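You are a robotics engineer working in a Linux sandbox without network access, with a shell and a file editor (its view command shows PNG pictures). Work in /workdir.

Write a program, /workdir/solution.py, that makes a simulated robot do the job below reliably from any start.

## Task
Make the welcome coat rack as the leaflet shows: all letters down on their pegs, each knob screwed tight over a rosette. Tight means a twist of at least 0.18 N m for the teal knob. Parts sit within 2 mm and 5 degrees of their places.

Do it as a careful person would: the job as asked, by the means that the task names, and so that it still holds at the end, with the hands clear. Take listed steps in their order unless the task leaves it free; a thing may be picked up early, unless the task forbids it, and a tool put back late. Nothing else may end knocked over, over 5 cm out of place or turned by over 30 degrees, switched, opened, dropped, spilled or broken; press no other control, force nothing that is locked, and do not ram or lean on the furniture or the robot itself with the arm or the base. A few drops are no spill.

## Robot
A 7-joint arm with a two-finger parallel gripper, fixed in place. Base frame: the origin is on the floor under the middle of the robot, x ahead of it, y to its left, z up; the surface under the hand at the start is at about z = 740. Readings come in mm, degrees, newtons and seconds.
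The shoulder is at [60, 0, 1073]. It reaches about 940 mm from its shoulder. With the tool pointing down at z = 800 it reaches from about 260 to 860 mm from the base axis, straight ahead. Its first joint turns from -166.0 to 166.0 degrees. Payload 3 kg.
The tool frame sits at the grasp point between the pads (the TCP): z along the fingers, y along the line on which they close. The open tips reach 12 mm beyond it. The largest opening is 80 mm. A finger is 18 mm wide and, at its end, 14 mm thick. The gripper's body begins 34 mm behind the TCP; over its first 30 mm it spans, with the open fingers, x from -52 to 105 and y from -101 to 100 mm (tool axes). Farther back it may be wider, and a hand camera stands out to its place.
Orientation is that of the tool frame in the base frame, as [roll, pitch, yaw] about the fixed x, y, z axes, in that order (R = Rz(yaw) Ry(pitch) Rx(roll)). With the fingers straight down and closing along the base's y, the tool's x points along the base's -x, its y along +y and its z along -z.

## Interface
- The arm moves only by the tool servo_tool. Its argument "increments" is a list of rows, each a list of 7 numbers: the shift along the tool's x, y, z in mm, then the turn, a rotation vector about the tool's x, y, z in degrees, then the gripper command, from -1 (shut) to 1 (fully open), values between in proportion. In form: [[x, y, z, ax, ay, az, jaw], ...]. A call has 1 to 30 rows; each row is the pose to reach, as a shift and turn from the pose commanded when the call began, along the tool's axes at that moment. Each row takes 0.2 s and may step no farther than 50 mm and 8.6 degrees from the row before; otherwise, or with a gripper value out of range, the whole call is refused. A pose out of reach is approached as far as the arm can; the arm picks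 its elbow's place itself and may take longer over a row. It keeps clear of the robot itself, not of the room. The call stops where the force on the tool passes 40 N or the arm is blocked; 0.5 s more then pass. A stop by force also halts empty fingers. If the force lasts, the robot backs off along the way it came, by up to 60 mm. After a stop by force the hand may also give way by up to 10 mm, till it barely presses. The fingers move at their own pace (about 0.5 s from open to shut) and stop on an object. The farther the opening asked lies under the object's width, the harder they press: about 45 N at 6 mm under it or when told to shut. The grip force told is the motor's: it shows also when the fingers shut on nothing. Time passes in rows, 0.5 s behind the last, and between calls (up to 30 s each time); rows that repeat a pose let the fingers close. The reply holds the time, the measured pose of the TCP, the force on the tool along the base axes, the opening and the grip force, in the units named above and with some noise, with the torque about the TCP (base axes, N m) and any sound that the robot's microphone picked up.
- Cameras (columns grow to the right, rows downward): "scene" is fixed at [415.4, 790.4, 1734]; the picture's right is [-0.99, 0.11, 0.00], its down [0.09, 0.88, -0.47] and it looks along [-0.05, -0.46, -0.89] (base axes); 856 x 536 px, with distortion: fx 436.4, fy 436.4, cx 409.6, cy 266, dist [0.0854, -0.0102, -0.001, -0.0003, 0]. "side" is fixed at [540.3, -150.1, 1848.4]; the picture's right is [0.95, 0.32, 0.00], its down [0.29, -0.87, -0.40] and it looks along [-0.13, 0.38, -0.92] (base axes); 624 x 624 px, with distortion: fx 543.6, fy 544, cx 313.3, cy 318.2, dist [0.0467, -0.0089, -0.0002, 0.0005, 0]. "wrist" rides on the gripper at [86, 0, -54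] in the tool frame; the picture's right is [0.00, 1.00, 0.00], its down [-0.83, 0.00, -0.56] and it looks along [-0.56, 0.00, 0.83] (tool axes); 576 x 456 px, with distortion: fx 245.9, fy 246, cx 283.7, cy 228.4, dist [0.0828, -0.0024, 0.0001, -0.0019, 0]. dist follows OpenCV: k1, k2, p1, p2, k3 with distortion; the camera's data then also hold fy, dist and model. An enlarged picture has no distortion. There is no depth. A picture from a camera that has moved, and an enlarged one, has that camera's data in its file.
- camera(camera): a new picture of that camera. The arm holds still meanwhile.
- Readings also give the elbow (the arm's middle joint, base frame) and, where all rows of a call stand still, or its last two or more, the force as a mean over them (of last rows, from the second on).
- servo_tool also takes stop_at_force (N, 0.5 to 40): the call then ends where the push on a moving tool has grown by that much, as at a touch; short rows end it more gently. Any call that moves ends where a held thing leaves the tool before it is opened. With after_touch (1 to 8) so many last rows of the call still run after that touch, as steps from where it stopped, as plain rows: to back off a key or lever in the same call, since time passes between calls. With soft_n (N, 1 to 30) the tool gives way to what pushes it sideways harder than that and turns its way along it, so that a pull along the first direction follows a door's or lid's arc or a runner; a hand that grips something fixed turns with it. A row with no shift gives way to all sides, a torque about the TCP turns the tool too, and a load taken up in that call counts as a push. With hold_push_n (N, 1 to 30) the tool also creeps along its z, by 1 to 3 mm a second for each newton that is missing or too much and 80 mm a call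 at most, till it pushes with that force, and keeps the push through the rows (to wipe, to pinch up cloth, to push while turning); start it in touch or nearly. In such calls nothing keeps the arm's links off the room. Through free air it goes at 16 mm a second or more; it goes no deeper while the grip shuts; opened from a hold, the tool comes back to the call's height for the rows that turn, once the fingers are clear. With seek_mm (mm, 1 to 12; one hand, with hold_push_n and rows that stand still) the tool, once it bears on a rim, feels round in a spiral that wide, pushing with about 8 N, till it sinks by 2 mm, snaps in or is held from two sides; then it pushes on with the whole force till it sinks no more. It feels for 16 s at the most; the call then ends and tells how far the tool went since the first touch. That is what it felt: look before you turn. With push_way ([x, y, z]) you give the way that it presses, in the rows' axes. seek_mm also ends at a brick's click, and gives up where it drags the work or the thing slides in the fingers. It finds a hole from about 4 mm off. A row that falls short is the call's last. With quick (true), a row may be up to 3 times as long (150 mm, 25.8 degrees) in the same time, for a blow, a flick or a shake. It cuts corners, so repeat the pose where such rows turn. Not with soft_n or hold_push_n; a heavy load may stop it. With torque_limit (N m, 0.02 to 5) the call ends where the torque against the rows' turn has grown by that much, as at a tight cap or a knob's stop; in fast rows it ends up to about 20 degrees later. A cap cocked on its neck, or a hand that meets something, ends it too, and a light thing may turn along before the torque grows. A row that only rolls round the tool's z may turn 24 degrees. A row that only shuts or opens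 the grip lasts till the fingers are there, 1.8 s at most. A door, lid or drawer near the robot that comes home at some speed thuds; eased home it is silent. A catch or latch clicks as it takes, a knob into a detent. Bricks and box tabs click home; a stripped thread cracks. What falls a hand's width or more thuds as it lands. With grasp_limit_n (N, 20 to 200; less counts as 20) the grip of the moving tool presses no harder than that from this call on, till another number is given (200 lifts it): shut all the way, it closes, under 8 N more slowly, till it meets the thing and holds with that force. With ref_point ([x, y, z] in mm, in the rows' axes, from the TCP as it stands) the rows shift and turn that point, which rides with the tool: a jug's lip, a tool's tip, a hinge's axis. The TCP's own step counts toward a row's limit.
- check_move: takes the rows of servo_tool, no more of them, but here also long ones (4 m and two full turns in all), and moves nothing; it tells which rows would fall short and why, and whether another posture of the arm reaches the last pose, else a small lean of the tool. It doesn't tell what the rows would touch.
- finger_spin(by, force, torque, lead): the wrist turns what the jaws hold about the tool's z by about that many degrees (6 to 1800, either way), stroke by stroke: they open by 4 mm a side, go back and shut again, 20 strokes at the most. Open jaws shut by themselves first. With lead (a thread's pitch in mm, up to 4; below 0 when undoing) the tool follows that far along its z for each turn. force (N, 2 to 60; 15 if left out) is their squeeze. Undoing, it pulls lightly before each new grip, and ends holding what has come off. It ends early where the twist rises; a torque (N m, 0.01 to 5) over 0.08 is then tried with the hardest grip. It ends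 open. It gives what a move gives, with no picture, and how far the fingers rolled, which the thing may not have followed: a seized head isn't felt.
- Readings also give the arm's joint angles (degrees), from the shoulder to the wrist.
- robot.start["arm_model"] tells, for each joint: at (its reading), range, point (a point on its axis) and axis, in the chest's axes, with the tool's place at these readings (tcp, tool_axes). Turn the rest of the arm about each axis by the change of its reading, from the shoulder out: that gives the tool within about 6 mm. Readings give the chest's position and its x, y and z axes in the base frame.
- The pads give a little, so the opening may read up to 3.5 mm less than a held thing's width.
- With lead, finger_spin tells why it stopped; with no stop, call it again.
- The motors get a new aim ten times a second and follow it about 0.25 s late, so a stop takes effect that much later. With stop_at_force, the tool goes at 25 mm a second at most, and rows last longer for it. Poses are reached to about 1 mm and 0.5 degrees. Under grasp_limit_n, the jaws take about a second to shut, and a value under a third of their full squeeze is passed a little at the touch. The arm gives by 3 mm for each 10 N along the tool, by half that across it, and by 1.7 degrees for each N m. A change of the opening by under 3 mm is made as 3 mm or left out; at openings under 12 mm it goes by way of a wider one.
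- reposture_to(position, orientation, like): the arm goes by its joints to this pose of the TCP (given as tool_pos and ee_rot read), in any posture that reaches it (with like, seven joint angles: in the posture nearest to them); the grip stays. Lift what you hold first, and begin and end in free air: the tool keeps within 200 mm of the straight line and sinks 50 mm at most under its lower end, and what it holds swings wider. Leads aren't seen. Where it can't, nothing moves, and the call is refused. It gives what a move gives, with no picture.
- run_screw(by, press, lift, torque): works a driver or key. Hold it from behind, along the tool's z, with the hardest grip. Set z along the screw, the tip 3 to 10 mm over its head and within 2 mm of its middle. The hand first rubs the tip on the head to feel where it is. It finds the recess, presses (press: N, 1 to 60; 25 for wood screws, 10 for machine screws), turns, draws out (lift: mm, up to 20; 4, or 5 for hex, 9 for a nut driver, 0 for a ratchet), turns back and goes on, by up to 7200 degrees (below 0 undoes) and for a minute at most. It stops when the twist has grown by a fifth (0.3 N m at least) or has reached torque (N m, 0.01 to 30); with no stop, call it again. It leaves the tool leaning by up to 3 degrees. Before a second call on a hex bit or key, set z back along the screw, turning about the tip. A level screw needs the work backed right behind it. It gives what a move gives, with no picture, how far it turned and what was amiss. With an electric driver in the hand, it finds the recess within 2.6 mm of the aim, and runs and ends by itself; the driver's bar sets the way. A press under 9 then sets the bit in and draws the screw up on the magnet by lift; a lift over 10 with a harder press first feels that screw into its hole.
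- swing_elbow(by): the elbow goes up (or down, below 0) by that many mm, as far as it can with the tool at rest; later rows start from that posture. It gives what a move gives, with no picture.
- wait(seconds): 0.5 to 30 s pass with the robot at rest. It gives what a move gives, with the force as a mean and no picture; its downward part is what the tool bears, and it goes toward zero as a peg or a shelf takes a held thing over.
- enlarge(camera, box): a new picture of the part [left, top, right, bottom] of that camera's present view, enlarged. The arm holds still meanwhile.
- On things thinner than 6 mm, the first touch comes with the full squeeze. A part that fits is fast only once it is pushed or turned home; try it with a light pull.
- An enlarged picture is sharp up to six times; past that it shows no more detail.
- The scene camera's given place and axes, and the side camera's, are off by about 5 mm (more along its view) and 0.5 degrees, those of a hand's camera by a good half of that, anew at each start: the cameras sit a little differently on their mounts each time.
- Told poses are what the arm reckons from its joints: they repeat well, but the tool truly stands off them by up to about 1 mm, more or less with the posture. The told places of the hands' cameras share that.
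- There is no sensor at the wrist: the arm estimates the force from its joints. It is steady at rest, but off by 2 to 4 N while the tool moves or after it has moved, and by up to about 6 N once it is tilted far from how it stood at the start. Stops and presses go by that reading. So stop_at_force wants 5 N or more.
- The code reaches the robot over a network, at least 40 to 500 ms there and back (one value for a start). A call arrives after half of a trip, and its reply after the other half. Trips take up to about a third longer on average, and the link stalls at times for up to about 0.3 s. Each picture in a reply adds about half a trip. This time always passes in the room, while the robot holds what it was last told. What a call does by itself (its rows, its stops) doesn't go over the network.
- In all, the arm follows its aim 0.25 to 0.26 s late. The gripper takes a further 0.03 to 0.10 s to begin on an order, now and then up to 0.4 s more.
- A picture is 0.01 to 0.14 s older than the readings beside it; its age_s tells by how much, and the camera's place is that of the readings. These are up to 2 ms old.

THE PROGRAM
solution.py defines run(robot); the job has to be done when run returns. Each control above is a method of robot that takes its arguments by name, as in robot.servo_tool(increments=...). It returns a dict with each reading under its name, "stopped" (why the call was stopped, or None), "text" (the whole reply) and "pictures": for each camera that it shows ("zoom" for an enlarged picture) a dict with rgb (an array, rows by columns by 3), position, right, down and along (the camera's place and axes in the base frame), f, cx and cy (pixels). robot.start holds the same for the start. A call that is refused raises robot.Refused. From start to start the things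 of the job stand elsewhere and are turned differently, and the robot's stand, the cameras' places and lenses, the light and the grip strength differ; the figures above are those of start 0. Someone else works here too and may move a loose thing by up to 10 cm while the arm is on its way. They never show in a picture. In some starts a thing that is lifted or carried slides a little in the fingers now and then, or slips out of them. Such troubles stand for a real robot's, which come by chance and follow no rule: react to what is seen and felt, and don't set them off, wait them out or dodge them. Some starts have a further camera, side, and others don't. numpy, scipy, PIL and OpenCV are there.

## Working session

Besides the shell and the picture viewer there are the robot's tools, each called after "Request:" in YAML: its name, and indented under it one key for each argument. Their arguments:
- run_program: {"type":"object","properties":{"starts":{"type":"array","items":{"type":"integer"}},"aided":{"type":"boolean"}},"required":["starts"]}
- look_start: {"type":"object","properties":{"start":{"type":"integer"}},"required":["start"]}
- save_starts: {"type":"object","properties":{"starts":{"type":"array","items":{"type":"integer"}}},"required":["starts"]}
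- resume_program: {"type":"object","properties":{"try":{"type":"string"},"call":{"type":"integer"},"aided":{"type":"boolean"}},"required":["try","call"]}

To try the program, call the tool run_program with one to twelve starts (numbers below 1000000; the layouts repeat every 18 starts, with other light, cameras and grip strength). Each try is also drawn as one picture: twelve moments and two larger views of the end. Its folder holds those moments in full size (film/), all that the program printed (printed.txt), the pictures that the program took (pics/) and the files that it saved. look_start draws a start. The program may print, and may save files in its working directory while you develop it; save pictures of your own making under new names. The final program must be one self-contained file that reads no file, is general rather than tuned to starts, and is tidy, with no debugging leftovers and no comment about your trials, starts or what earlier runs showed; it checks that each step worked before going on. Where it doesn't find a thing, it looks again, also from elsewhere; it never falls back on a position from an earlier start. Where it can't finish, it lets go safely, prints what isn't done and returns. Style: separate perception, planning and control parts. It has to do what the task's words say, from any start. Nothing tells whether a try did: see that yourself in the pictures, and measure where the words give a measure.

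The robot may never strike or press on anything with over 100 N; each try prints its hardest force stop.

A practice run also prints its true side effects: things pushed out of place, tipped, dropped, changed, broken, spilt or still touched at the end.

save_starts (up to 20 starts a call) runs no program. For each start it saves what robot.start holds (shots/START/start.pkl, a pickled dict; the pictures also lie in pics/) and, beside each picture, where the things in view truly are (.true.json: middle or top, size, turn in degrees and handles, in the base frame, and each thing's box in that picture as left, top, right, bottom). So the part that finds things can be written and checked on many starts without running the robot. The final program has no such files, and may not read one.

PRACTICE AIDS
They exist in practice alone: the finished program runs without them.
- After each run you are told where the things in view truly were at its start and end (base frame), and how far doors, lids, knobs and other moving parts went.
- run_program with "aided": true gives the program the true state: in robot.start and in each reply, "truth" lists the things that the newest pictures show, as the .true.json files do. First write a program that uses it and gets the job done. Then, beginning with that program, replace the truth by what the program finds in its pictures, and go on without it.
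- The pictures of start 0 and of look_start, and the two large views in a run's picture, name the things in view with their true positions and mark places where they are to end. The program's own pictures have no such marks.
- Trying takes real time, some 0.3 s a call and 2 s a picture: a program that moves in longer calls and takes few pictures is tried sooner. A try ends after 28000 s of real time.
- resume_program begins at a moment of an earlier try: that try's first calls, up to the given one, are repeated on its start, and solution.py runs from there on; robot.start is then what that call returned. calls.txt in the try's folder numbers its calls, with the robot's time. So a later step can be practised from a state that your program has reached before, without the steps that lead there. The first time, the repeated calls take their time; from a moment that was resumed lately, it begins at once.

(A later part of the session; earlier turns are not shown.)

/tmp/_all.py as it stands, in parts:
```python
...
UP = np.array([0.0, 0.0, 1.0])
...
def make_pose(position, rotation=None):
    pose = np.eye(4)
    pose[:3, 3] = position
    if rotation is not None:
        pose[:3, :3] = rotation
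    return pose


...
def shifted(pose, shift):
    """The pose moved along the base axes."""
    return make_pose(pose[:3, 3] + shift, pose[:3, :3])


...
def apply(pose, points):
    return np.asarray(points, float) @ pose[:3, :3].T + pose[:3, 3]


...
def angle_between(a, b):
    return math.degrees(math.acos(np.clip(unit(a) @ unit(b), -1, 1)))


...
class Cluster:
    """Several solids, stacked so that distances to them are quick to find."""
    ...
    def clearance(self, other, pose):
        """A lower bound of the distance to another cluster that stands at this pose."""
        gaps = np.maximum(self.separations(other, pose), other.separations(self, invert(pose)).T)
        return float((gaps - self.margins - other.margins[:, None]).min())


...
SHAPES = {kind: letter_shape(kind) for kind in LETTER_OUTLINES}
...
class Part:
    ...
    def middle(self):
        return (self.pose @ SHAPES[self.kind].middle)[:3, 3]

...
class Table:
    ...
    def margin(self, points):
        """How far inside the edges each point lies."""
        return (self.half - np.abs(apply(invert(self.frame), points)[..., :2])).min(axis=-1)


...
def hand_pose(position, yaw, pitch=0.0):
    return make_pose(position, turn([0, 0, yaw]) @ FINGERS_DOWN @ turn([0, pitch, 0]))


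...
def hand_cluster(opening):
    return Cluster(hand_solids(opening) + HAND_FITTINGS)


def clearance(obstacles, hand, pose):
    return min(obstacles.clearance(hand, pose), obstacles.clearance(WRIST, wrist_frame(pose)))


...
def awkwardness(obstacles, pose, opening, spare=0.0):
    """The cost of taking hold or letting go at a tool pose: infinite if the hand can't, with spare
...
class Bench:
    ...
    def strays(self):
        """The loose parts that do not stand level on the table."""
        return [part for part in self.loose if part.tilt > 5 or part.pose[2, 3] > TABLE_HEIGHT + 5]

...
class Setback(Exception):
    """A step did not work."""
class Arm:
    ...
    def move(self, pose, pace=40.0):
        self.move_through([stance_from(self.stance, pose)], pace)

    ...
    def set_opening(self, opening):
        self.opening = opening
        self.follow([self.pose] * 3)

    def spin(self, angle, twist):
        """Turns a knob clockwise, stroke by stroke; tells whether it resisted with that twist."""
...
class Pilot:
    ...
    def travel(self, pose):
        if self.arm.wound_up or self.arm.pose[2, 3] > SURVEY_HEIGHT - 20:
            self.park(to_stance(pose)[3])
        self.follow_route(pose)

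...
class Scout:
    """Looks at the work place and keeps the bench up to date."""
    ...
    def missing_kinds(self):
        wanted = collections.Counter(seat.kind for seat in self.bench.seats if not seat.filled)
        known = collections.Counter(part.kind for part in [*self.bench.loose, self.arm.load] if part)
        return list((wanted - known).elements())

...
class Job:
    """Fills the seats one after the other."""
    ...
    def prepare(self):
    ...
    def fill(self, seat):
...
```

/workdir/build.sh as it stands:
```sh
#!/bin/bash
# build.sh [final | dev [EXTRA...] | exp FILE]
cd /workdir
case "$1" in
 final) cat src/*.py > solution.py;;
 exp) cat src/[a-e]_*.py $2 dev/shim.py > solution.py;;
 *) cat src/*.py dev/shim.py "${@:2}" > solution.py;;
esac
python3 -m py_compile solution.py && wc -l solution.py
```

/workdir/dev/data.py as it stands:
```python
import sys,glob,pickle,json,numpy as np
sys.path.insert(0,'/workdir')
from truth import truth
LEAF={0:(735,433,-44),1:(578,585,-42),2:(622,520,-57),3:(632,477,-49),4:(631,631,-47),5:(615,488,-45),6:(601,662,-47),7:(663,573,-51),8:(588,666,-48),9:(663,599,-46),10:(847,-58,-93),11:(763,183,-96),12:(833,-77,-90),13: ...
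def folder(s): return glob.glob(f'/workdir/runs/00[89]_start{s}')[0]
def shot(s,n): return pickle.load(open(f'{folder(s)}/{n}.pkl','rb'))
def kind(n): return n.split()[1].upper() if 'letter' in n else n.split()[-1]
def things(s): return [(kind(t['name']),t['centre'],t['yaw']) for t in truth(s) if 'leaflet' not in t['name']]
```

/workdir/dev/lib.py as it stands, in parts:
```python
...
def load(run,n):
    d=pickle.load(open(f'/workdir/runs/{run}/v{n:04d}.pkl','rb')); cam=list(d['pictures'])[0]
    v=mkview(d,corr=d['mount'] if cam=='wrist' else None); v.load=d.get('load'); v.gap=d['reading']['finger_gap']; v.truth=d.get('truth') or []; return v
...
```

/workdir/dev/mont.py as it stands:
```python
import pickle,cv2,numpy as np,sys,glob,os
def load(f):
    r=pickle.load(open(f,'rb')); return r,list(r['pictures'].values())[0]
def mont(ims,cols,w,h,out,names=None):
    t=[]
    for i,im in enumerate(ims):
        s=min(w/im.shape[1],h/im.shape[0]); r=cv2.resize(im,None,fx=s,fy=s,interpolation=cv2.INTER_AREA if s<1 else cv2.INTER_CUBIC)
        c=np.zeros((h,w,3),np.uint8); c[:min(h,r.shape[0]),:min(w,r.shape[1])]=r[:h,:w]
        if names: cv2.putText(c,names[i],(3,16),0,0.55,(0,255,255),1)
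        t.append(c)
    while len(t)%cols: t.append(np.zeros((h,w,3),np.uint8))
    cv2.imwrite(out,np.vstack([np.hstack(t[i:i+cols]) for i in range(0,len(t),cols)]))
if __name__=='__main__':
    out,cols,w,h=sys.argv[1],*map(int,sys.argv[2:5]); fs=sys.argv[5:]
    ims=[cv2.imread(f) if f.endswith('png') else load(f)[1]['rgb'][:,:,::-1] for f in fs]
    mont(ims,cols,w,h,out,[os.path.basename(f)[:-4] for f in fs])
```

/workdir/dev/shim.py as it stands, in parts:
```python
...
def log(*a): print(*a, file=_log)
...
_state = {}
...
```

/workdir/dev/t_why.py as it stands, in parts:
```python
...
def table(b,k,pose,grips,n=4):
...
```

```bash
cd /workdir && cat dev/lg.sh && dev/lg.sh 021_start6 105 140 220
```

```text
#!/bin/bash
# lg.sh RUN FROM TO : log lines between two call numbers
awk -v a=$2 -v b=$3 '/^#[0-9]+/{n=substr($1,2)+0} n>=a && n<=b' /workdir/runs/$1/log.txt | grep -v ' picture ' | sed -e 's/the force on the tool changed by as much as was asked.*/TOUCH/' -e "s/{'stop_at_force': \([0-9]*\).0}/f\1/" -e 's/ servo / /' -e 's/; the commanded pose is now the measured one//' -e 's/, / /g' | cut -c1-${4:-210}
#105 t208.4 n9 f10 [144.7 552.0 756.2] [179.9 0.3 -133.9] F [0.5 -0.6 0.1] gap 68.5 j [81 34 0 123 0 22 35]
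#106 t209.9 n3  [144.9 552.2 756.4] [-179.8 0.0 -133.8] F [2.0 0.2 2.1] gap 55.6 j [81 35 0 123 0 23 35]
#107 t211.7 n5  [144.8 552.0 798.2] [-179.8 0.0 -133.8] F [-0.6 -0.2 -0.4] gap 55.6 j [81 29 0 124 0 27 35]
>> thread_on 
#108 t213.0 n2  [144.8 552.0 816.1] [-179.8 0.0 -133.8] F [1.0 0.8 -1.6] gap 55.6 j [81 26 0 125 0 29 36]
#109 t217.7 n20  [408.7 555.2 814.1] [179.6 0.4 -52.2] F [1.5 0.0 0.7] gap 55.6 j [46 40 13 102 -12 40 -62]
#110 t218.9 n2  [408.0 555.4 800.7] [180.0 0.1 -51.8] F [1.9 1.5 -0.2] gap 55.6 j [46 41 13 102 -13 39 -62]
   fit L 0.96/146 [-1.37  0.12  1.17 -0.01 -0.67  0.16] at [413.69 547.73 783.97]
   fit plank 1.00/179 [-0.08  0.16 -0.12  0.09  0.04  0.02] at [421.33 481.86 762.11]
#112 t220.4 n2  [409.5 554.5 797.7] [180.0 0.0 -51.8] F [0.2 -1.1 1.2] gap 55.6 j [46 42 12 102 -13 38 -62]
#113 t225.4 n22 f10 [409.1 554.7 778.7] [-179.5 -0.6 -52.0] F [1.3 -1.9 0.1] gap 55.6 j [47 44 12 101 -15 36 -61] stopped in row 21: TOUCH
#114 t226.7 n3  [409.3 554.7 778.5] [179.9 -0.7 -51.5] F [-0.3 -1.0 -1.0] gap 67.7 j [47 44 12 101 -15 37 -61]
#115 t228.4 n5  [409.1 554.0 819.9] [179.9 -0.7 -51.6] F [-0.6 -1.2 0.3] gap 67.7 j [46 39 13 102 -14 41 -62]
   fit plank 0.98/251 [ 0.01 -0.34 -0.05 -0.13  0.01 -0.11] at [421.07 481.64 762.06]
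   fit L 1.00/146 [-0.18 -0.14  0.1   0.18  0.23 -0.5 ] at [414.79 546.4  762.09]
>> fill C (-0.5 35.0 0.0)
>> approach 
#117 t236.2 n16  [253.6 799.1 821.0] [-179.8 -22.1 50.8] F [-0.6 -0.5 0.5] gap 67.7 j [63 64 23 65 -45 40 -129]
#118 t237.4 n2  [252.1 798.8 799.7] [-179.8 -22.0 50.7] F [1.7 -0.5 0.4] gap 67.7 j [63 66 22 63 -46 39 -129]
   fit C 0.97/160 [-0.3  -0.03 -0.1  -0.    0.   -0.17] at [253.78 800.13 741.02]
>> carry_out C RELOC cost 4.2 from [253. 799. 758. 334.   0. -22.] to [243. 740. 758. 335.  -0. -22.] width 55.5
#120 t238.9 n2  [252.9 799.1 788.9] [-179.8 -22.0 50.7] F [2.2 0.7 1.0] gap 67.7 j [64 68 22 62 -46 38 -129]
#121 t241.4 n9 f10 [252.7 798.5 757.5] [179.9 -21.6 50.9] F [-0.1 1.7 0.3] gap 67.7 j [65 72 21 59 -46 38 -129]
#122 t243.0 n3  [253.2 798.4 757.9] [179.8 -21.7 50.9] F [1.3 0.3 0.7] gap 54.7 j [65 72 21 59 -46 38 -129]
#123 t244.7 n5  [252.7 798.3 800.0] [179.8 -21.7 50.9] F [0.6 0.8 -1.1] gap 54.7 j [64 66 22 63 -46 39 -129]
>> lay_down 
#124 t245.8 n2  [252.6 798.3 799.8] [179.8 -21.7 51.0] F [0.5 0.9 -1.0] gap 54.7 j [64 66 22 63 -46 39 -129]
#125 t247.3 n4  [242.8 739.5 800.6] [179.8 -22.1 50.9] F [1.1 0.1 0.6] gap 54.7 j [60 54 20 85 -50 30 -120]
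   fit C 0.96/171 [ 0.02  0.5   0.24  0.26 -0.84 -0.17] at [243.71 740.92 783.5 ]
#127 t248.8 n2  [244.0 739.6 800.0] [179.7 -22.8 50.4] F [1.8 -0.8 1.5] gap 54.7 j [61 54 19 85 -51 30 -119]
#128 t251.6 n11 f10 [242.8 741.0 773.6] [179.3 -22.4 51.1] F [0.4 -0.8 2.1] gap 54.7 j [62 58 18 82 -52 29 -119] stopped in row 10: TOUCH
!! SETBACK the C met something on its way down
>> recover 
#129 t253.3 n5  [243.1 739.4 815.0] [179.3 -22.4 51.1] F [3.3 -0.1 0.3] gap 54.7 j [60 53 20 86 -50 31 -120]
>> lay_down 
#130 t254.9 n4  [252.4 799.5 815.0] [-179.9 -22.3 50.8] F [1.8 -0.4 2.0] gap 54.7 j [63 65 23 64 -46 40 -129]
#131 t256.0 n2  [252.9 798.8 800.7] [-179.9 -21.8 50.8] F [-1.2 0.4 2.0] gap 54.7 j [63 66 23 63 -46 39 -129]
   fit C 0.93/172 [ 0.11  0.02 -0.08 -0.12 -0.67 -0.08] at [253.66 800.07 783.7 ]
#133 t257.6 n2  [252.0 798.3 800.4] [179.9 -23.1 50.4] F [0.3 1.6 2.2] gap 54.7 j [64 66 21 64 -47 38 -127]
#134 t260.5 n11 f10 [253.0 798.7 762.1] [179.5 -23.4 51.0] F [0.7 -0.8 2.3] gap 54.7 j [65 71 20 60 -48 36 -127]
#135 t262.6 n7 f10 [252.5 799.1 757.7] [179.5 -23.3 50.5] F [-1.4 -0.5 3.8] gap 54.7 j [65 71 20 60 -48 36 -126]
#136 t264.1 n3  [252.2 798.1 756.1] [179.7 -23.2 50.5] F [-1.7 -0.6 2.7] gap 67.8 j [65 71 20 60 -48 36 -126]
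#137 t265.8 n5  [252.3 798.9 797.5] [179.5 -23.2 50.5] F [0.1 0.4 1.0] gap 67.8 j [64 66 21 64 -47 38 -126]
#138 t267.6 n5  [251.9 798.9 839.2] [179.5 -23.2 50.5] F [-1.4 0.6 -1.3] gap 67.8 j [63 61 22 66 -46 40 -127]
>> park 
#139 t269.0 n3  [252.2 798.9 900.6] [179.6 -23.3 50.5] F [1.0 0.1 1.5] gap 67.8 j [62 56 25 68 -44 44 -129]
#140 t271.9 n11  [357.9 432.1 900.8] [179.7 0.0 29.2] F [0.3 0.9 0.8] gap 67.8 j [17 14 38 132 -15 38 -143]
```

```bash
cd /workdir && dev/lg.sh 021_start6 645 711 260
```

```text
#645 t1619.4 n2  [607.2 192.7 810.7] [-179.9 38.0 -114.5] F [2.1 -0.5 2.3] gap 47.8 j [6 29 12 124 87 22 -131]
#646 t1621.6 n7  [609.1 196.3 810.5] [179.6 0.0 -114.6] F [-1.5 -0.2 2.1] gap 47.8 j [42 32 -21 119 21 33 -60]
   fit knob 0.94/169 [-1.07 -0.78 -0.11 -0.   -0.    0.  ] at [608.34 195.84 741.02]
>> carry_out knob seat cost 0.3 from [608. 196. 769. 226.   0.  -0.] to [480. 343. 799. 179.  -0.   0.] width 36.1
#648 t1623.3 n3  [608.6 195.9 798.5] [-179.9 0.2 -114.7] F [0.4 1.0 -0.9] gap 47.8 j [41 34 -20 119 22 31 -61]
#649 t1625.8 n9 f10 [608.6 195.8 768.4] [-179.7 -0.2 -114.6] F [2.0 -0.2 0.7] gap 47.8 j [40 38 -19 118 23 28 -61]
#650 t1627.3 n3  [608.5 195.7 768.4] [-179.7 -0.2 -114.7] F [2.3 -0.4 0.5] gap 34.7 j [40 38 -19 118 23 28 -61]
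#651 t1629.1 n5  [607.9 196.4 811.0] [-179.7 -0.3 -114.6] F [-0.1 0.4 -0.9] gap 34.7 j [43 32 -22 119 22 32 -60]
>> thread_on 
#652 t1630.2 n2  [607.9 196.1 829.5] [-179.7 -0.2 -114.6] F [-0.4 -1.1 -0.9] gap 34.7 j [44 30 -24 120 20 34 -59]
#653 t1633.2 n11  [480.5 342.0 829.7] [180.0 -0.2 -142.0] F [-1.8 0.6 0.9] gap 34.7 j [67 25 -26 128 22 31 -14]
   fit knob 0.91/177 [-0.42 -0.22  0.9   0.01 -0.09  0.  ] at [480.83 342.41 801.42]
   fit plank 0.95/284 [ 1.07 -1.1   0.08 -0.03 -0.25 -0.17] at [422.34 480.76 762.52]
#655 t1635.2 n4  [479.2 341.6 813.8] [180.0 -0.2 -142.0] F [-0.5 0.0 0.1] gap 34.7 j [66 27 -25 128 23 29 -15]
#656 t1636.5 n3  [478.8 340.8 813.0] [-179.7 0.2 -141.9] F [0.9 0.3 -0.9] gap 34.7 j [66 27 -25 128 23 29 -15]
#657 t1638.8 n12 f10 [478.7 340.9 806.5] [-179.7 0.2 -142.0] F [0.3 0.3 0.5] gap 34.7 j [66 28 -24 128 24 28 -15] stopped in row 8: TOUCH
>> screw_tight 
#658 t1689.2 finge n0 {'by': 720 'lead': 1.0 'torque': 0.26} [479.9 341.7 804.1] [-178.8 -0.2 -142.7] F [0.8 -0.7 2.2] gap 53.7 j [43 26 -4 128 1 26 2] fingers rolled: 720.0 strokes: 6
#659 t1690.4 n2  [478.7 340.8 801.4] [-179.9 0.0 -142.7] F [1.6 -0.2 -0.5] gap 53.7 j [42 26 -3 129 2 25 0]
#660 t1691.7 n3  [479.3 341.3 802.3] [-179.9 0.0 -142.7] F [1.6 -1.0 0.7] gap 53.7 j [42 26 -2 128 2 26 0]
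#661 t1743.0 finge n0 {'by': 720 'lead': 1.0 'torque': 0.26} [479.6 341.2 800.5] [-179.6 -0.3 -143.2] F [1.5 -0.1 0.2] gap 53.7 j [42 26 -2 128 2 26 1] fingers rolled: 720.0 strokes: 6
#662 t1744.1 n2  [478.5 340.9 801.8] [180.0 0.0 -143.2] F [0.5 0.7 0.3] gap 53.7 j [42 26 -2 129 2 25 1]
#663 t1745.5 n3  [479.7 341.3 802.0] [180.0 0.0 -143.2] F [1.2 -1.0 1.7] gap 53.7 j [41 26 -2 128 2 26 1]
#664 t1746.8 n3  [479.6 341.3 801.7] [180.0 0.0 -143.2] F [3.1 0.5 -0.2] gap 53.7 j [41 26 -2 128 2 25 1]
#665 t1748.1 n3  [478.6 341.3 801.8] [180.0 0.0 -143.2] F [0.1 1.5 -0.1] gap 53.7 j [41 26 -2 128 2 25 1]
#666 t1799.9 finge n0 {'by': 720 'lead': 1.0 'torque': 0.26} [479.5 340.9 799.3] [-180.0 -0.3 -144.1] F [0.3 0.5 0.4] gap 53.7 j [42 27 -3 128 3 26 1] fingers rolled: 720.0 strokes: 6
#667 t1801.0 n2  [479.7 341.2 802.2] [-180.0 -0.3 -144.1] F [1.9 2.1 -1.5] gap 53.7 j [42 26 -3 128 3 26 1]
#668 t1802.4 n3  [478.7 341.1 801.6] [179.9 0.4 -144.1] F [-0.3 -1.1 1.2] gap 53.7 j [42 26 -3 129 3 25 1]
#669 t1803.8 n3  [479.1 341.3 801.9] [180.0 -0.3 -144.1] F [-0.2 -0.2 0.1] gap 53.7 j [42 26 -3 128 3 26 1]
#670 t1807.5 finge n0 {'by': 720 'lead': 1.0 'torque': 0.26} [478.3 340.4 802.2] [-180.0 -0.3 -148.6] F [-3.3 -2.7 1.6] gap 34.9 j [43 26 -4 128 4 26 5] stopped: the force on the tool passed its limit at 40 N (the readings are from after the stop) fingers roll
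!! SETBACK the force on the tool passed its limit at 40 N (the readings are from after the stop)
>> recover 
#671 t1809.5 n3  [478.4 340.4 802.3] [179.9 -0.4 -148.3] F [0.6 0.8 -0.1] gap 47.8 j [43 26 -3 128 4 26 5]
#672 t1811.2 n5  [478.9 340.9 843.6] [179.9 -0.4 -148.3] F [-0.3 0.2 0.4] gap 47.8 j [43 20 -4 129 3 31 6]
>> park 
#673 t1812.7 n3  [478.6 341.0 900.6] [179.9 -0.4 -148.3] F [2.0 0.5 1.5] gap 47.8 j [43 13 -4 129 2 38 6]
#674 t1814.6 n5  [359.3 431.8 899.8] [-180.0 0.1 -132.3] F [-0.5 1.2 0.3] gap 47.8 j [51 11 4 132 -1 36 8]
#675 t1815.9 repos n0  [358.9 431.7 899.4] [179.8 0.1 -124.9] F [-0.1 1.2 2.3] gap 47.8 j [64 11 -9 132 3 36 -2]
#676 t1817.5 repos n0  [307.1 416.7 1045.5] [-179.9 0.3 -120.7] F [0.6 -0.2 0.1] gap 47.8 j [58 -9 2 133 0 56 0]
   fit plank 0.85/948 [-0.84  5.3   1.54  0.18  0.09 -0.18] at [422.   480.68 763.54]
#678 t1820.5 repos n0  [142.7 644.2 1044.6] [-179.9 -0.1 -97.4] F [0.8 1.0 0.5] gap 47.8 j [81 19 2 97 -1 64 1]
#680 t1822.8 repos n0  [279.2 712.9 1044.8] [179.9 -0.1 -107.2] F [0.2 -0.3 -0.6] gap 47.8 j [73 40 -1 64 1 76 0]
#682 t1825.7 repos n0  [448.1 528.2 1045.0] [180.0 -0.2 -126.4] F [-1.4 0.7 -0.7] gap 47.8 j [56 20 -2 95 1 65 0]
#684 t1827.6 repos n0  [608.3 321.9 1045.0] [179.6 0.0 -149.7] F [1.0 0.2 0.1] gap 47.8 j [33 16 -3 101 1 63 -1]
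#686 t1830.7 repos n0  [474.9 216.8 1044.8] [-179.9 0.0 -152.3] F [-1.1 0.9 0.6] gap 47.8 j [27 -12 1 136 0 56 0]
   parts []
>> examine knob [478.9 340.9 862.1]
>> park 
#688 t1848.8 repos n0  [358.6 431.9 899.9] [-180.0 0.1 160.2] F [2.1 -0.9 2.6] gap 47.8 j [64 11 -8 132 3 36 73]
#689 t1850.6 n5  [479.6 340.7 899.8] [-180.0 -0.2 144.2] F [1.4 1.6 -0.3] gap 79.7 j [54 14 -15 129 6 38 71]
#690 t1851.8 n2  [478.7 340.5 864.8] [-180.0 -0.1 144.3] F [0.3 0.6 -1.3] gap 79.7 j [56 18 -16 129 9 33 68]
#692 t1853.3 n2  [478.7 340.5 865.0] [-180.0 -0.1 144.3] F [0.3 0.6 -1.3] gap 79.7 j [56 18 -16 129 9 33 68]
#693 t1857.8 n19  [478.9 341.3 865.2] [-179.9 -0.4 -96.1] F [1.1 0.8 -1.0] gap 79.7 j [35 18 4 129 -3 33 -43]
#695 t1862.8 n19  [478.6 341.4 864.6] [-179.9 0.1 24.4] F [0.1 -0.3 0.4] gap 79.7 j [16 19 23 129 -13 34 -156]
#696 t1863.9 n2  [479.1 340.2 865.2] [-180.0 -0.3 23.9] F [0.2 -0.7 -0.6] gap 79.7 j [16 19 23 129 -13 33 -156]
   stray knob 0.90/423 [477.99 340.1  790.49] tilt 0.4 yaw 10
>> approach 
#698 t1871.4 n4  [477.6 340.3 865.4] [-179.7 -0.3 10.1] F [1.9 2.0 0.9] gap 47.8 j [18 18 21 130 -12 33 -143]
#699 t1872.5 n2  [478.5 339.7 841.4] [-179.7 -0.3 10.2] F [0.8 -0.8 0.8] gap 47.8 j [18 22 20 130 -14 30 -141]
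   fit knob 0.91/141 [ 0.02 -0.11  0.05  0.    0.    0.  ] at [478.11 340.08 772.04]
>> carry_out knob seat cost 2.1 from [478. 340. 800. 331.   0.  -0.] to [478. 341. 801. 179.  -0.   0.] width 36.1
#701 t1874.0 n2  [477.6 339.8 829.3] [-179.6 -0.3 9.6] F [0.3 0.3 0.9] gap 47.8 j [19 23 19 130 -15 29 -140]
#702 t1876.6 n9 f10 [478.3 340.4 799.7] [-180.0 -0.2 10.0] F [0.0 -1.1 1.9] gap 47.8 j [22 27 15 128 -16 26 -139]
#703 t1878.2 n3  [478.3 340.3 799.7] [-180.0 -0.2 10.1] F [0.0 -2.0 1.6] gap 34.7 j [22 27 15 128 -16 26 -139]
>> screw_tight 
#704 t1890.5 finge n0 {'by': 720 'lead': 1.0 'torque': 0.26} [478.6 340.4 799.6] [-179.9 -0.4 9.8] F [0.2 -0.8 0.1] gap 53.9 j [22 28 16 128 -17 26 -139] fingers rolled: 1.0 strokes: 2 stopped: the twist at the wrist rose to the torque asked for
#705 t1902.7 finge n0 {'by': 90 'lead': 1.0 'torque': 0.26} [478.5 340.4 799.4] [-179.9 -0.4 9.1] F [-0.3 -0.2 -0.2] gap 53.9 j [22 28 16 128 -17 26 -138] fingers rolled: 0.0 strokes: 2 stopped: the twist at the wrist rose to the torque asked for
#706 t1904.2 n3  [478.5 340.3 799.4] [-179.9 -0.4 9.1] F [-0.2 -0.1 -0.1] gap 47.9 j [22 28 16 128 -17 26 -138]
#707 t1906.0 n5  [478.7 339.8 841.0] [-179.9 -0.4 9.1] F [-0.2 0.1 0.1] gap 47.9 j [19 22 19 130 -14 30 -140]
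   fit plank 0.94/413 [ 0.44 -0.63 -1.04 -0.48 -0.07 -0.09] at [421.78 479.95 762.49]
   fit knob 0.94/170 [-0.5   0.05  0.07  0.01  0.42  0.03] at [478.55 340.48 772.73]
>> withdraw 
>> park 
#709 t1907.8 n3  [478.2 339.7 900.6] [-179.9 -0.4 9.1] F [-1.1 -0.5 1.1] gap 47.9 j [16 14 22 130 -9 37 -144]
#710 t1909.6 n5  [358.0 431.2 900.1] [-180.0 -0.2 25.7] F [-0.8 -0.7 -0.6] gap 47.9 j [24 13 31 132 -11 37 -142]
#711 t1913.8 repos n0  [358.2 430.7 899.6] [179.8 -0.2 -124.7] F [1.0 0.5 0.2] gap 47.9 j [62 11 -6 132 2 37 -2]
```

```bash
cd /workdir/dev && cat lib.py && python3 - <<'E'
import pickle,glob,numpy as np
for f in sorted(glob.glob('../runs/021_start6/v*.pkl'))[::12]:
    d=pickle.load(open(f,'rb'))
    t=[x for x in d.get('truth') or [] if 'plank' in x['name']]
    print(f[-8:-4], t and (t[0]['centre'],t[0]['yaw']))
d=pickle.load(open('../runs/021_start6/v0126.pkl','rb'))
for x in d['truth']: print(x['name'],x['centre'],x['yaw'],x.get('tilt'))
print(d['bench']['loose'] and [(k,np.round(p[:3,3])) for k,p in d['bench']['loose']])
from PIL import Image
Image.fromarray(d['pictures']['wrist']['rgb']).resize((1152,912)).save('/tmp/a.png')
E
```

```text
import glob,os,sys
sys.path.insert(0,'/workdir/dev')
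_src=''.join(open(f).read() for f in sorted(glob.glob('/workdir/src/*.py')))
open('/tmp/_all.py','w').write(_src)
exec(compile(_src,'/tmp/_all.py','exec'))
from data import *
from mont import mont
import time
np.set_printoptions(precision=2,suppress=True,linewidth=200)
def tool_of(rd): return make_pose(rd["tool_pos"], Rotation.from_euler("xyz", rd["ee_rot"], degrees=True).as_matrix())
def mkview(r,rd=None,corr=None):
    rd=rd or r['reading']; T=tool_of(rd); p=list(r['pictures'].values())[0]
    v=View(p,None,[b.grown(1.5).at(T) for b in hand_solids(rd['finger_gap'])]); v.rgb=p['rgb']; v.tool=T
    if corr is not None: v.pose=nudged(v.pose,corr) if corr.shape==(6,) else T@corr
    return v
def overlay(v,shape,pose,screens=(),scale=2,im=None,crop=False):
    im=cv2.resize(v.rgb[:,:,::-1],None,fx=scale,fy=scale,interpolation=cv2.INTER_CUBIC) if im is None else im
    px,n,sc,m=expected_edges(v,shape,pose,pose,screens)
    off=nearest_edges(v,px,n,1.5+2.5*sc)
    for p,o,s in zip(px,off,sc):
        c=(0,255,0) if abs(o)<s else (0,0,255) if np.isfinite(o) else (255,0,255)
        q=((p+.5)*scale-.5); cv2.circle(im,(int(q[0]*16),int(q[1]*16)),20,c,-1,cv2.LINE_AA,4)
    if crop:
        lo=np.maximum((px.min(0)-12)*scale,0).astype(int); hi=((px.max(0)+12)*scale).astype(int); im=im[lo[1]:hi[1],lo[0]:hi[0]]
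    return im
SH=np.array([60,0,1073.])
def true_plank(s):
    k,c,y=[t for t in things(s) if t[0]=='plank'][0]; return level_pose(c[0],c[1],762,y)
def load(run,n):
    d=pickle.load(open(f'/workdir/runs/{run}/v{n:04d}.pkl','rb')); cam=list(d['pictures'])[0]
    v=mkview(d,corr=d['mount'] if cam=='wrist' else None); v.load=d.get('load'); v.gap=d['reading']['finger_gap']; v.truth=d.get('truth') or []; return v
def tposes(v,name):
    out=[]
    for t in v.truth:
        if name in t['name']:
            c=t['centre']; dz={'plank':1,'knob':-18,'rosette':-5}.get(t['name'].split()[-1],-8); out.append(level_pose(c[0],c[1],c[2]+dz,t['yaw']))
    return out
def sheet(ims,cols,w,h,path='/tmp/m.png'): mont(ims,cols,w,h,path)
0003 ([420.0, 480.0, 761.0], -52.0)
0026 ([420.0, 480.0, 761.0], -52.0)
0074 ([420.0, 480.0, 762.0], -52.0)
0145 ([420.0, 480.0, 761.0], -52.0)
0206 ([420.0, 480.0, 761.0], -52.0)
0246 ([420.0, 480.0, 761.0], -52.0)
0317 ([420.0, 480.0, 761.0], -52.0)
0364 ([420.0, 480.0, 761.0], -52.0)
0409 ([420.0, 480.0, 761.0], -52.0)
0459 ([420.0, 480.0, 761.0], -52.0)
0525 ([421.0, 480.0, 761.0], -52.0)
0584 ([421.0, 480.0, 761.0], -52.0)
0647 ([421.0, 480.0, 761.0], -52.0)
0708 ([420.0, 478.0, 761.0], -52.0)
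blue plank [420.0, 480.0, 761.0] -52.0 0
wooden w letter [345.0, 635.0, 770.0] -52.0 0
wooden e letter [27.0, 673.0, 748.0] -107.0 0
wooden l letter [415.0, 546.0, 770.0] -53.0 0
wooden c letter [243.0, 739.0, 791.0] 51.0 0
wooden o letter [177.0, 846.0, 748.0] -74.0 0
wooden m letter [249.0, 719.0, 748.0] 36.0 0
wooden e letter [385.0, 584.0, 770.0] -52.0 0
gilt rosette [635.0, 250.0, 745.0] 109.0 0
gilt rosette [561.0, 173.0, 745.0] 88.0 0
gilt rosette [693.0, 306.0, 745.0] -165.0 0
teal knob [599.0, 106.0, 758.0] 158.0 0
teal knob [795.0, 279.0, 758.0] 139.0 0
teal knob [717.0, 398.0, 758.0] -178.0 0
coat rack leaflet [601.0, 662.0, 873.0] -47.0 0
[('O', array([177., 848., 741.])), ('E', array([ 27., 674., 741.])), ('M', array([175., 687., 741.])), ('rosette', array([561., 174., 741.])), ('knob', array([600., 107., 741.])), ('rosette', array([636., 251., 741.])), ('rosette', array([694., 306., 741.])), ('knob', array([717., 400., 741.])), ('knob', array([795., 279., 741.]))]
```

View /tmp/a.png

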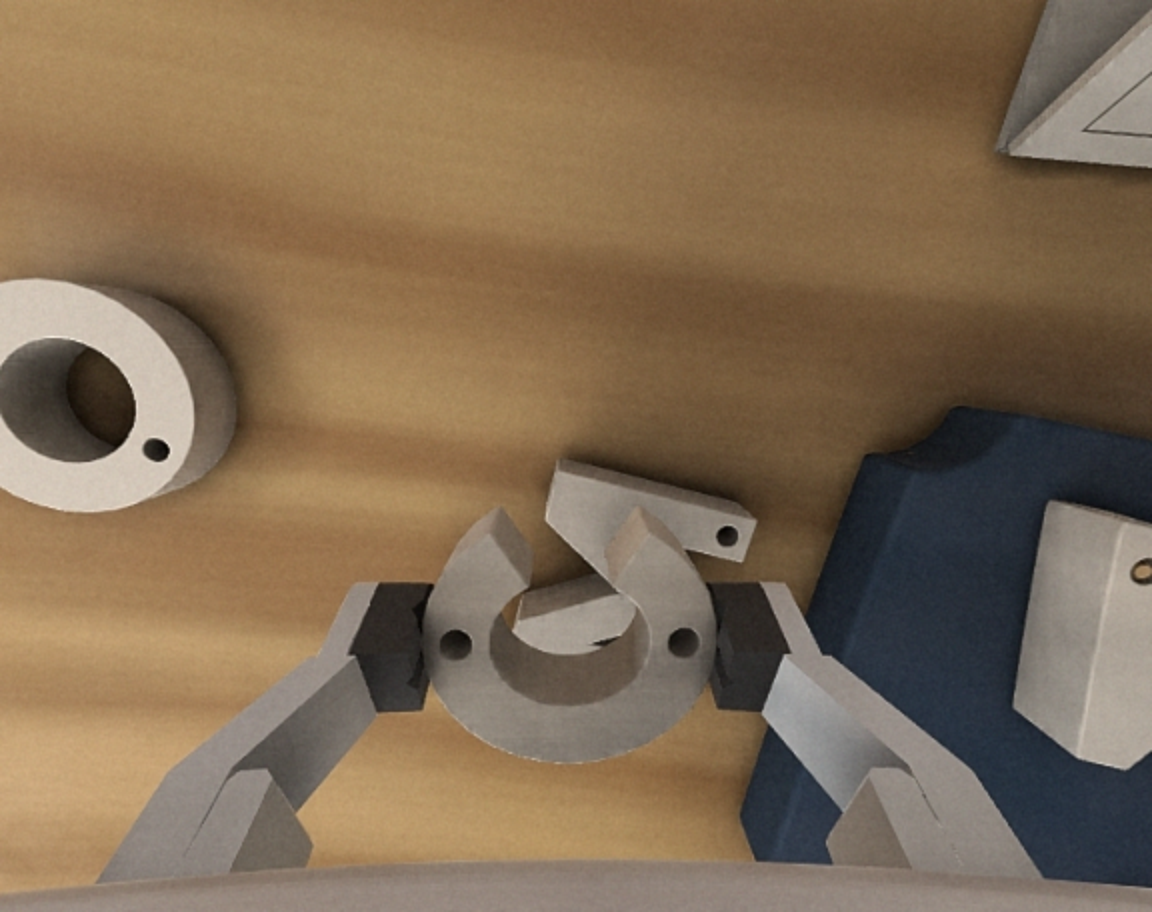

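```bash
cd /workdir && cat > dev/exp/flips.py <<'E'

# ---- experiment: let parts fall from a pitched hand so that they land anyhow
import random as _random
_thread_on = Job.thread_on
def _thread_on2(self, seat, goal):
    arm, bench, spy = self.arm, self.bench, self.arm.robot
    rnd = _state.setdefault('rnd', _random.Random(int(abs(bench.plank[0, 3])) + 5)); done = _state.setdefault('dropped', [])
    if seat not in done:
        done.append(seat)
        obstacles, hand = bench.obstacles(), hand_cluster(80.0)
        for _ in range(20000):
            p = apply(bench.table.frame, [*(bench.table.half * [rnd.uniform(-1, 1), rnd.uniform(-1, 1)]), rnd.uniform(55, 75)])
            pose = hand_pose(p, rnd.uniform(0, 360), rnd.choice((-1, 1)) * rnd.uniform(75, 95))
            if bench.table.margin(p) > 110 and obstacles.clearance(Cluster([SHAPES['knob'].solid]), make_pose(p * [1, 1, 0] + 740 * UP)) > 35 and awkwardness(obstacles, pose, 80.0, 6) < math.inf: break
        else:
            print('no drop pose'); return _thread_on(self, seat, goal)
        self.pilot.travel(shifted(pose, 50 * UP)); arm.move(pose, 12.0)
        tilt = angle_between((arm.pose @ arm.load.pose)[:3, 2], UP)
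        arm.set_opening(self.grip.opening); arm.load = None; arm.move(shifted(pose, 50 * UP), 12.0)
        log('FORCED DROP', seat.kind, p, tilt)
        e = Setback('forced drop'); e.seen = 1; _state['drop'] = seat.kind; raise e
    return _thread_on(self, seat, goal)
Job.thread_on = _thread_on2
_recover = Job.recover
def _recover2(self, planner):
    _recover(self, planner)
    if _state.pop('drop', None): print(f'#{self.arm.robot.n} dropped', planner.seat.kind, [(round(p.tilt), round(p.middle[2])) for p in self.bench.strays()], self.scout.missing_kinds() or '')
Job.recover = _recover2
def _assemble(self):
    self.prepare()
    for seat in self.bench.seats:
        if seat.kind in ('L', 'rosette', 'knob'):
            try: self.fill(seat)
            except Setback as e:
                print('GAVE UP', seat.kind, e); raise
Job.assemble = _assemble
Job.screw_tight = lambda self, seat: self.arm.spin(360, 0.26)
_seated = Scout.is_seated
Scout.is_seated = lambda self, seat, goal, view: seat.kind == 'knob' or _seated(self, seat, goal, view)
E
./build.sh dev dev/exp/flips.py
```

```text
1997 solution.py
```

Request:
run_program:
  starts: [0,7,10]
  aided: true

```text
start 0: the program ran to its end; ended at 1195 s after 601 calls; force stops 0; side effects: none; picture: runs/022_start0/film.png
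truly, at the start (base frame, mm): blue plank middle [539.0, 234.0, 761.0], turned -46.0 degrees; wooden w letter middle [303.0, 451.0, 748.0], turned -145.0 degrees; wooden e letter middle [268.0, 285.0, 748.0], turned -66.0 degrees; wooden l letter middle [145.0, 416.0, 748.0], turned 177.0 degrees; wooden c letter middle [487.0, 605.0, 748.0], turned -171.0 degrees; wooden o letter middle [190.0, 491.0, 748.0], turned -34.0 degrees; wooden m letter middle [467.0, 733.0, 748.0], turned -65.0 degrees; wooden e letter middle [313.0, 619.0, 748.0], turned -48.0 degrees; gilt rosette middle [573.0, 7.0, 745.0], turned -103.0 degrees; gilt rosette middle [804.0, 66.0, 745.0], turned 119.0 degrees; gilt rosette middle [632.0, -79.0, 745.0], turned 172.0 degrees; teal knob middle [883.0, 38.0, 758.0], turned 143.0 degrees; teal knob middle [695.0, -12.0, 758.0], turned -174.0 degrees; teal knob middle [876.0, -37.0, 758.0], turned 138.0 degrees; coat rack leaflet middle [735.0, 433.0, 873.0], turned -44.0 degrees
truly, at the end (base frame, mm): blue plank middle [539.0, 234.0, 761.0], turned -46.0 degrees; wooden w letter middle [303.0, 451.0, 748.0], turned -145.0 degrees; wooden e letter middle [268.0, 285.0, 748.0], turned -66.0 degrees; wooden l letter middle [528.0, 298.0, 770.0], turned -46.0 degrees; wooden c letter middle [487.0, 605.0, 748.0], turned -171.0 degrees; wooden o letter middle [190.0, 491.0, 748.0], turned -34.0 degrees; wooden m letter middle [467.0, 733.0, 748.0], turned -65.0 degrees; wooden e letter middle [313.0, 619.0, 748.0], turned -48.0 degrees; gilt rosette middle [611.0, 101.0, 767.0], turned -16.0 degrees; gilt rosette middle [410.0, 310.0, 767.0], turned 134.0 degrees; gilt rosette middle [510.0, 206.0, 767.0], turned -136.0 degrees; teal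 knob middle [883.0, 38.0, 758.0], turned 143.0 degrees; teal knob middle [412.0, 548.0, 758.0], turned -135.0 degrees; teal knob middle [876.0, -37.0, 758.0], turned 138.0 degrees; coat rack leaflet middle [735.0, 433.0, 873.0], turned -44.0 degrees
#64 dropped L [(180, 748)] 
#172 dropped rosette [] 
#219 dropped rosette [] 
#328 dropped rosette [] 
#376 dropped knob [] 
#597 fill: the knob stays out of reach
GAVE UP knob the knob stays out of reach
Stopped: the knob stays out of reach.
Not fitted: W, E, C, O, M, E, knob, knob, knob

start 7: the program ran to its end; ended at 986 s after 426 calls; force stops 0; side effects: rack knob2 broken; picture: runs/022_start7/film.png
truly, at the start (base frame, mm): blue plank middle [498.0, 373.0, 761.0], turned -39.0 degrees; wooden w letter middle [305.0, 602.0, 748.0], turned -34.0 degrees; wooden e letter middle [85.0, 602.0, 748.0], turned -106.0 degrees; wooden l letter middle [143.0, 492.0, 748.0], turned 138.0 degrees; wooden c letter middle [236.0, 710.0, 748.0], turned 179.0 degrees; wooden o letter middle [422.0, 757.0, 748.0], turned -131.0 degrees; wooden m letter middle [306.0, 343.0, 748.0], turned -36.0 degrees; wooden e letter middle [222.0, 568.0, 748.0], turned 19.0 degrees; gilt rosette middle [599.0, 59.0, 745.0], turned 169.0 degrees; gilt rosette middle [496.0, 139.0, 745.0], turned 146.0 degrees; gilt rosette middle [765.0, 222.0, 745.0], turned 75.0 degrees; teal knob middle [686.0, 12.0, 758.0], turned 88.0 degrees; teal knob middle [701.0, 111.0, 758.0], turned 88.0 degrees; teal knob middle [781.0, 325.0, 758.0], turned 25.0 degrees
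truly, at the end (base frame, mm): blue plank middle [498.0, 373.0, 761.0], turned -39.0 degrees; wooden w letter middle [305.0, 602.0, 748.0], turned -34.0 degrees; wooden e letter middle [85.0, 602.0, 748.0], turned -106.0 degrees; wooden l letter middle [478.0, 436.0, 770.0], turned -39.0 degrees; wooden c letter middle [231.0, 710.0, 748.0], turned -177.0 degrees; wooden o letter middle [422.0, 757.0, 748.0], turned -131.0 degrees; wooden m letter middle [306.0, 343.0, 748.0], turned -36.0 degrees; wooden e letter middle [222.0, 568.0, 748.0], turned 19.0 degrees; gilt rosette middle [584.0, 250.0, 767.0], turned -39.0 degrees; gilt rosette middle [473.0, 342.0, 767.0], turned 170.0 degrees; gilt rosette middle [361.0, 434.0, 767.0], turned -159.0 degrees; teal knob middle [361.0, 434.0, 795.0], turned -147.0 degrees; teal knob middle [473.0, 342.0, 795.0], turned 154.0 degrees; teal knob middle [5358.0, 2344.0, -59995.0], turned -8.0 degrees; coat rack leaflet middle [663.0, 573.0, 873.0], turned -51.0 degrees
no drop pose
no drop pose
#91 dropped rosette [] 
no drop pose
#181 dropped knob [(72, 756)] 
#256 dropped knob [] ['knob']
#289 approach: no knob is within reach
#333 approach: no knob is within reach
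#378 approach: no knob is within reach
#423 approach: no knob is within reach
GAVE UP knob no knob is within reach
Stopped: no knob is within reach.
Not fitted: W, E, C, O, M, E, knob

start 10: the program ran to its end; ended at 383 s after 171 calls; force stops 0; side effects: none; picture: runs/022_start10/film.png
truly, at the start (base frame, mm): blue plank middle [557.0, -68.0, 761.0], turned -90.0 degrees; wooden w letter middle [693.0, 243.0, 748.0], turned 154.0 degrees; wooden e letter middle [465.0, 361.0, 748.0], turned -8.0 degrees; wooden l letter middle [481.0, 245.0, 748.0], turned 133.0 degrees; wooden c letter middle [793.0, 353.0, 748.0], turned -6.0 degrees; wooden o letter middle [837.0, 217.0, 748.0], turned 107.0 degrees; wooden m letter middle [412.0, -25.0, 748.0], turned -130.0 degrees; wooden e letter middle [557.0, 330.0, 748.0], turned 27.0 degrees; gilt rosette middle [539.0, -365.0, 745.0], turned -62.0 degrees; gilt rosette middle [392.0, -128.0, 745.0], turned 98.0 degrees; gilt rosette middle [456.0, -359.0, 745.0], turned 45.0 degrees; teal knob middle [429.0, -268.0, 758.0], turned 116.0 degrees; teal knob middle [698.0, -150.0, 758.0], turned -18.0 degrees; teal knob middle [699.0, -370.0, 758.0], turned -166.0 degrees
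truly, at the end (base frame, mm): blue plank middle [557.0, -68.0, 761.0], turned -90.0 degrees; wooden w letter middle [693.0, 243.0, 748.0], turned 154.0 degrees; wooden e letter middle [465.0, 361.0, 748.0], turned -8.0 degrees; wooden l letter middle [499.0, 264.0, 749.0], turned 56.0 degrees; wooden c letter middle [793.0, 353.0, 748.0], turned -6.0 degrees; wooden o letter middle [837.0, 217.0, 748.0], turned 107.0 degrees; wooden m letter middle [412.0, -25.0, 748.0], turned -130.0 degrees; wooden e letter middle [640.0, 366.0, 748.0], turned 27.0 degrees; gilt rosette middle [539.0, -365.0, 745.0], turned -62.0 degrees; gilt rosette middle [392.0, -128.0, 745.0], turned 98.0 degrees; gilt rosette middle [456.0, -359.0, 745.0], turned 45.0 degrees; teal knob middle [429.0, -268.0, 758.0], turned 116.0 degrees; teal knob middle [698.0, -150.0, 758.0], turned -18.0 degrees; teal knob middle [699.0, -370.0, 758.0], turned -166.0 degrees; coat rack leaflet middle [847.0, -58.0, 873.0], turned -93.0 degrees
#67 dropped L [(90, 748)] 
#83 approach: no L is within reach
#112 approach: no L is within reach
#140 approach: no L is within reach
#168 approach: no L is within reach
GAVE UP L no L is within reach
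Stopped: no L is within reach.
Not fitted: W, E, L, C, O, M, E, rosette, rosette, rosette, knob, knob, knob
```

```bash
cd /workdir && grep -n -E '^>> (carry_out|examine|fill)|SETBACK|stray|FORCED|parts' runs/022_start0/log.txt | cut -c1-200 | tail -90
```

```text
34:   parts [('O', 190, 491), ('E', 313, 618), ('E', 268, 285), ('C', 485, 606), ('M', 468, 734), ('W', 302, 451), ('rosette', 573, 7), ('L', 144, 416), ('rosette', 631, -79), ('rosette', 804, 66), ('
35:>> fill L (-54.75, 35.0, 0.0)
43:>> carry_out L seat cost 4.4 from [146. 437. 754. 188.  -0.  -0.] to [512. 284. 776. 372.   0.   0.] width 37
53:FORCED DROP L [403.95 513.45 801.17] 78.39418143695904
72:   parts [('O', 190, 491), ('E', 268, 284), ('E', 313, 618), ('C', 485, 605), ('M', 467, 733), ('W', 302, 450), ('rosette', 572, 7), ('rosette', 630, -78), ('knob', 876, -37), ('rosette', 804, 66),
73:>> examine L [403.46 522.1  747.24]
85:   stray L 0.88/415 [392.66 526.43 747.52] tilt 179.6 yaw 43
96:>> carry_out L RELOC cost 22.0 from [399. 534. 757. 349.  -0. -20.] to [399. 533. 756. 346.   0. -20.] width 56
116:>> carry_out L RELOC cost 28.2 from [390. 548. 756. 254.   0. -50.] to [402. 534. 785. 258.  -0.  40.] width 13.2
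136:>> examine L [386.96 532.04 766.86]
151:   stray L 0.81/478 [388.17 532.19 767.37] tilt 90.0 yaw -136
154:>> carry_out L RELOC cost 5.0 from [390. 547. 783. 255.   0. -68.] to [414. 524. 756. 258.   0.  22.] width 13.2
174:>> carry_out L seat cost 3.2 from [404. 533. 754. 167.  -0.   0.] to [519. 307. 776. 280.  -0.   0.] width 56
193:>> fill rosette (-145.0, -41.0, 0.0)
201:>> carry_out rosette seat cost 2.6 from [804.  67. 754. 279.  -0.  -0.] to [410. 311. 777. 197.  -0.  -0.] width 47.1
212:FORCED DROP rosette [342.55 531.91 809.33] 77.57186189585869
231:   parts [('O', 190, 492), ('E', 312, 619), ('E', 268, 285), ('C', 485, 605), ('M', 468, 734), ('W', 302, 451), ('rosette', 574, 6), ('rosette', 374, 518), ('rosette', 632, -79), ('knob', 695, -13
241:>> carry_out rosette seat cost 2.2 from [375. 518. 754. 186.  -0.  -0.] to [410. 311. 777. 167.   0.  -0.] width 47.1
262:>> fill rosette (0.0, -41.0, 0.0)
271:>> carry_out rosette seat cost 2.1 from [632. -78. 754. 165.   0.  -0.] to [510. 206. 777. 184.   0.  -0.] width 47.1
281:FORCED DROP rosette [457.09 517.86 801.32] 80.14813030656804
300:   parts [('O', 190, 492), ('E', 313, 619), ('C', 486, 605), ('M', 467, 734), ('E', 268, 285), ('W', 302, 451), ('rosette', 575, 7), ('knob', 695, -12), ('knob', 883, 37), ('knob', 876, -37), ('ro
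311:>> examine rosette [434.32 535.52 743.85]
320:   stray rosette 0.68/314 [433.76 535.38 745.33] tilt 178.2 yaw -85
328:>> carry_out rosette RELOC cost 27.3 from [431. 538. 757. 266.  -2. -52.] to [382. 523. 766. 307.  -0.  38.] width 47.1
354:>> examine rosette [370.36 521.78 762.43]
369:   stray rosette 0.71/538 [373.55 524.17 763.09] tilt 90.1 yaw 24
373:>> carry_out rosette RELOC cost 6.4 from [361. 524. 766. 306.  -7. -54.] to [381. 525. 757. 310.  -0.  36.] width 47.1
396:>> carry_out rosette seat cost 2.6 from [385. 525. 754. 311.  -0.  -0.] to [511. 206. 777. 184.  -0.  -0.] width 47.1
416:>> fill rosette (145.0, -41.0, 0.0)
424:>> carry_out rosette seat cost 2.5 from [574.   7. 754. 211.  -0.  -0.] to [610. 101. 776. 198.   0.  -0.] width 47.1
434:FORCED DROP rosette [410.91 563.25 808.83] 77.44758343708378
453:   parts [('O', 190, 492), ('E', 312, 619), ('C', 485, 606), ('E', 269, 284), ('M', 467, 734), ('W', 303, 451), ('rosette', 447, 545), ('knob', 876, -37), ('knob', 695, -11), ('knob', 883, 38)]
464:>> carry_out rosette seat cost 2.3 from [447. 545. 754. 159.  -0.  -0.] to [610. 101. 776. 168.   0.  -0.] width 47.1
484:>> fill knob (-145.0, -41.0, 10.0)
490:>> carry_out knob seat cost 0.1 from [695. -12. 766. 166.   0.  -0.] to [410. 311. 799. 182.   0.  -0.] width 36.1
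502:FORCED DROP knob [403.68 596.52 807.36] 85.69859211231923
521:   parts [('C', 485, 605), ('E', 313, 619), ('O', 190, 492), ('M', 467, 734), ('E', 268, 285), ('W', 303, 451), ('knob', 883, 38), ('knob', 876, -37), ('knob', 421, 578)]
530:>> examine knob [421.04 578.15 757.35]
540:   stray knob 0.79/377 [423.21 582.33 757.73] tilt 179.2 yaw -131
549:>> carry_out knob RELOC cost 23.4 from [425. 583. 758. 338.  -0.  19.] to [425. 583. 758. 312.  -0.  20.] width 36.1
569:>> carry_out knob RELOC cost 23.4 from [424. 583. 758. 281.  -0. -20.] to [425. 582. 758. 112.  -0. -20.] width 36.1
589:>> carry_out knob RELOC cost 23.4 from [425. 581. 758. 112.  -0. -20.] to [425. 582. 758. 112.  -0. -20.] width 36.1
609:>> carry_out knob RELOC cost 24.1 from [425. 583. 758. 142.   0. -20.] to [425. 582. 758. 112.  -0. -20.] width 36.1
630:>> carry_out knob RELOC cost 24.1 from [422. 582. 758. 342.   0. -20.] to [424. 584. 758. 182.   0. -20.] width 36.1
650:>> carry_out knob RELOC cost 24.1 from [422. 582. 758. 312.   0. -20.] to [425. 582. 758. 112.  -0. -20.] width 36.1
672:>> carry_out knob RELOC cost 24.4 from [426. 582. 758. 302.  -0.  20.] to [414. 547. 758. 253.  -0.  20.] width 36.1
695:>> carry_out knob RELOC cost 23.4 from [414. 548. 758. 333.  -0.  20.] to [412. 547. 758. 173.  -0.  20.] width 36.1
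716:>> carry_out knob RELOC cost 23.4 from [412. 549. 758. 233.   0. -20.] to [415. 548. 758. 113.  -0. -20.] width 36.1
736:>> carry_out knob RELOC cost 23.4 from [415. 549. 758. 113.  -0. -20.] to [415. 548. 758. 113.  -0. -20.] width 36.1
757:>> carry_out knob RELOC cost 23.4 from [413. 548. 758. 353.  -0. -20.] to [412. 550. 758. 233.   0. -20.] width 36.1
777:>> carry_out knob RELOC cost 23.4 from [411. 549. 758. 293.  -0. -20.] to [414. 550. 758. 173.  -0. -20.] width 36.1
797:>> carry_out knob RELOC cost 23.4 from [413. 548. 758. 173.   0.  20.] to [412. 547. 758. 173.  -0.  20.] width 36.1
812:!! SETBACK the knob stays out of reach
```

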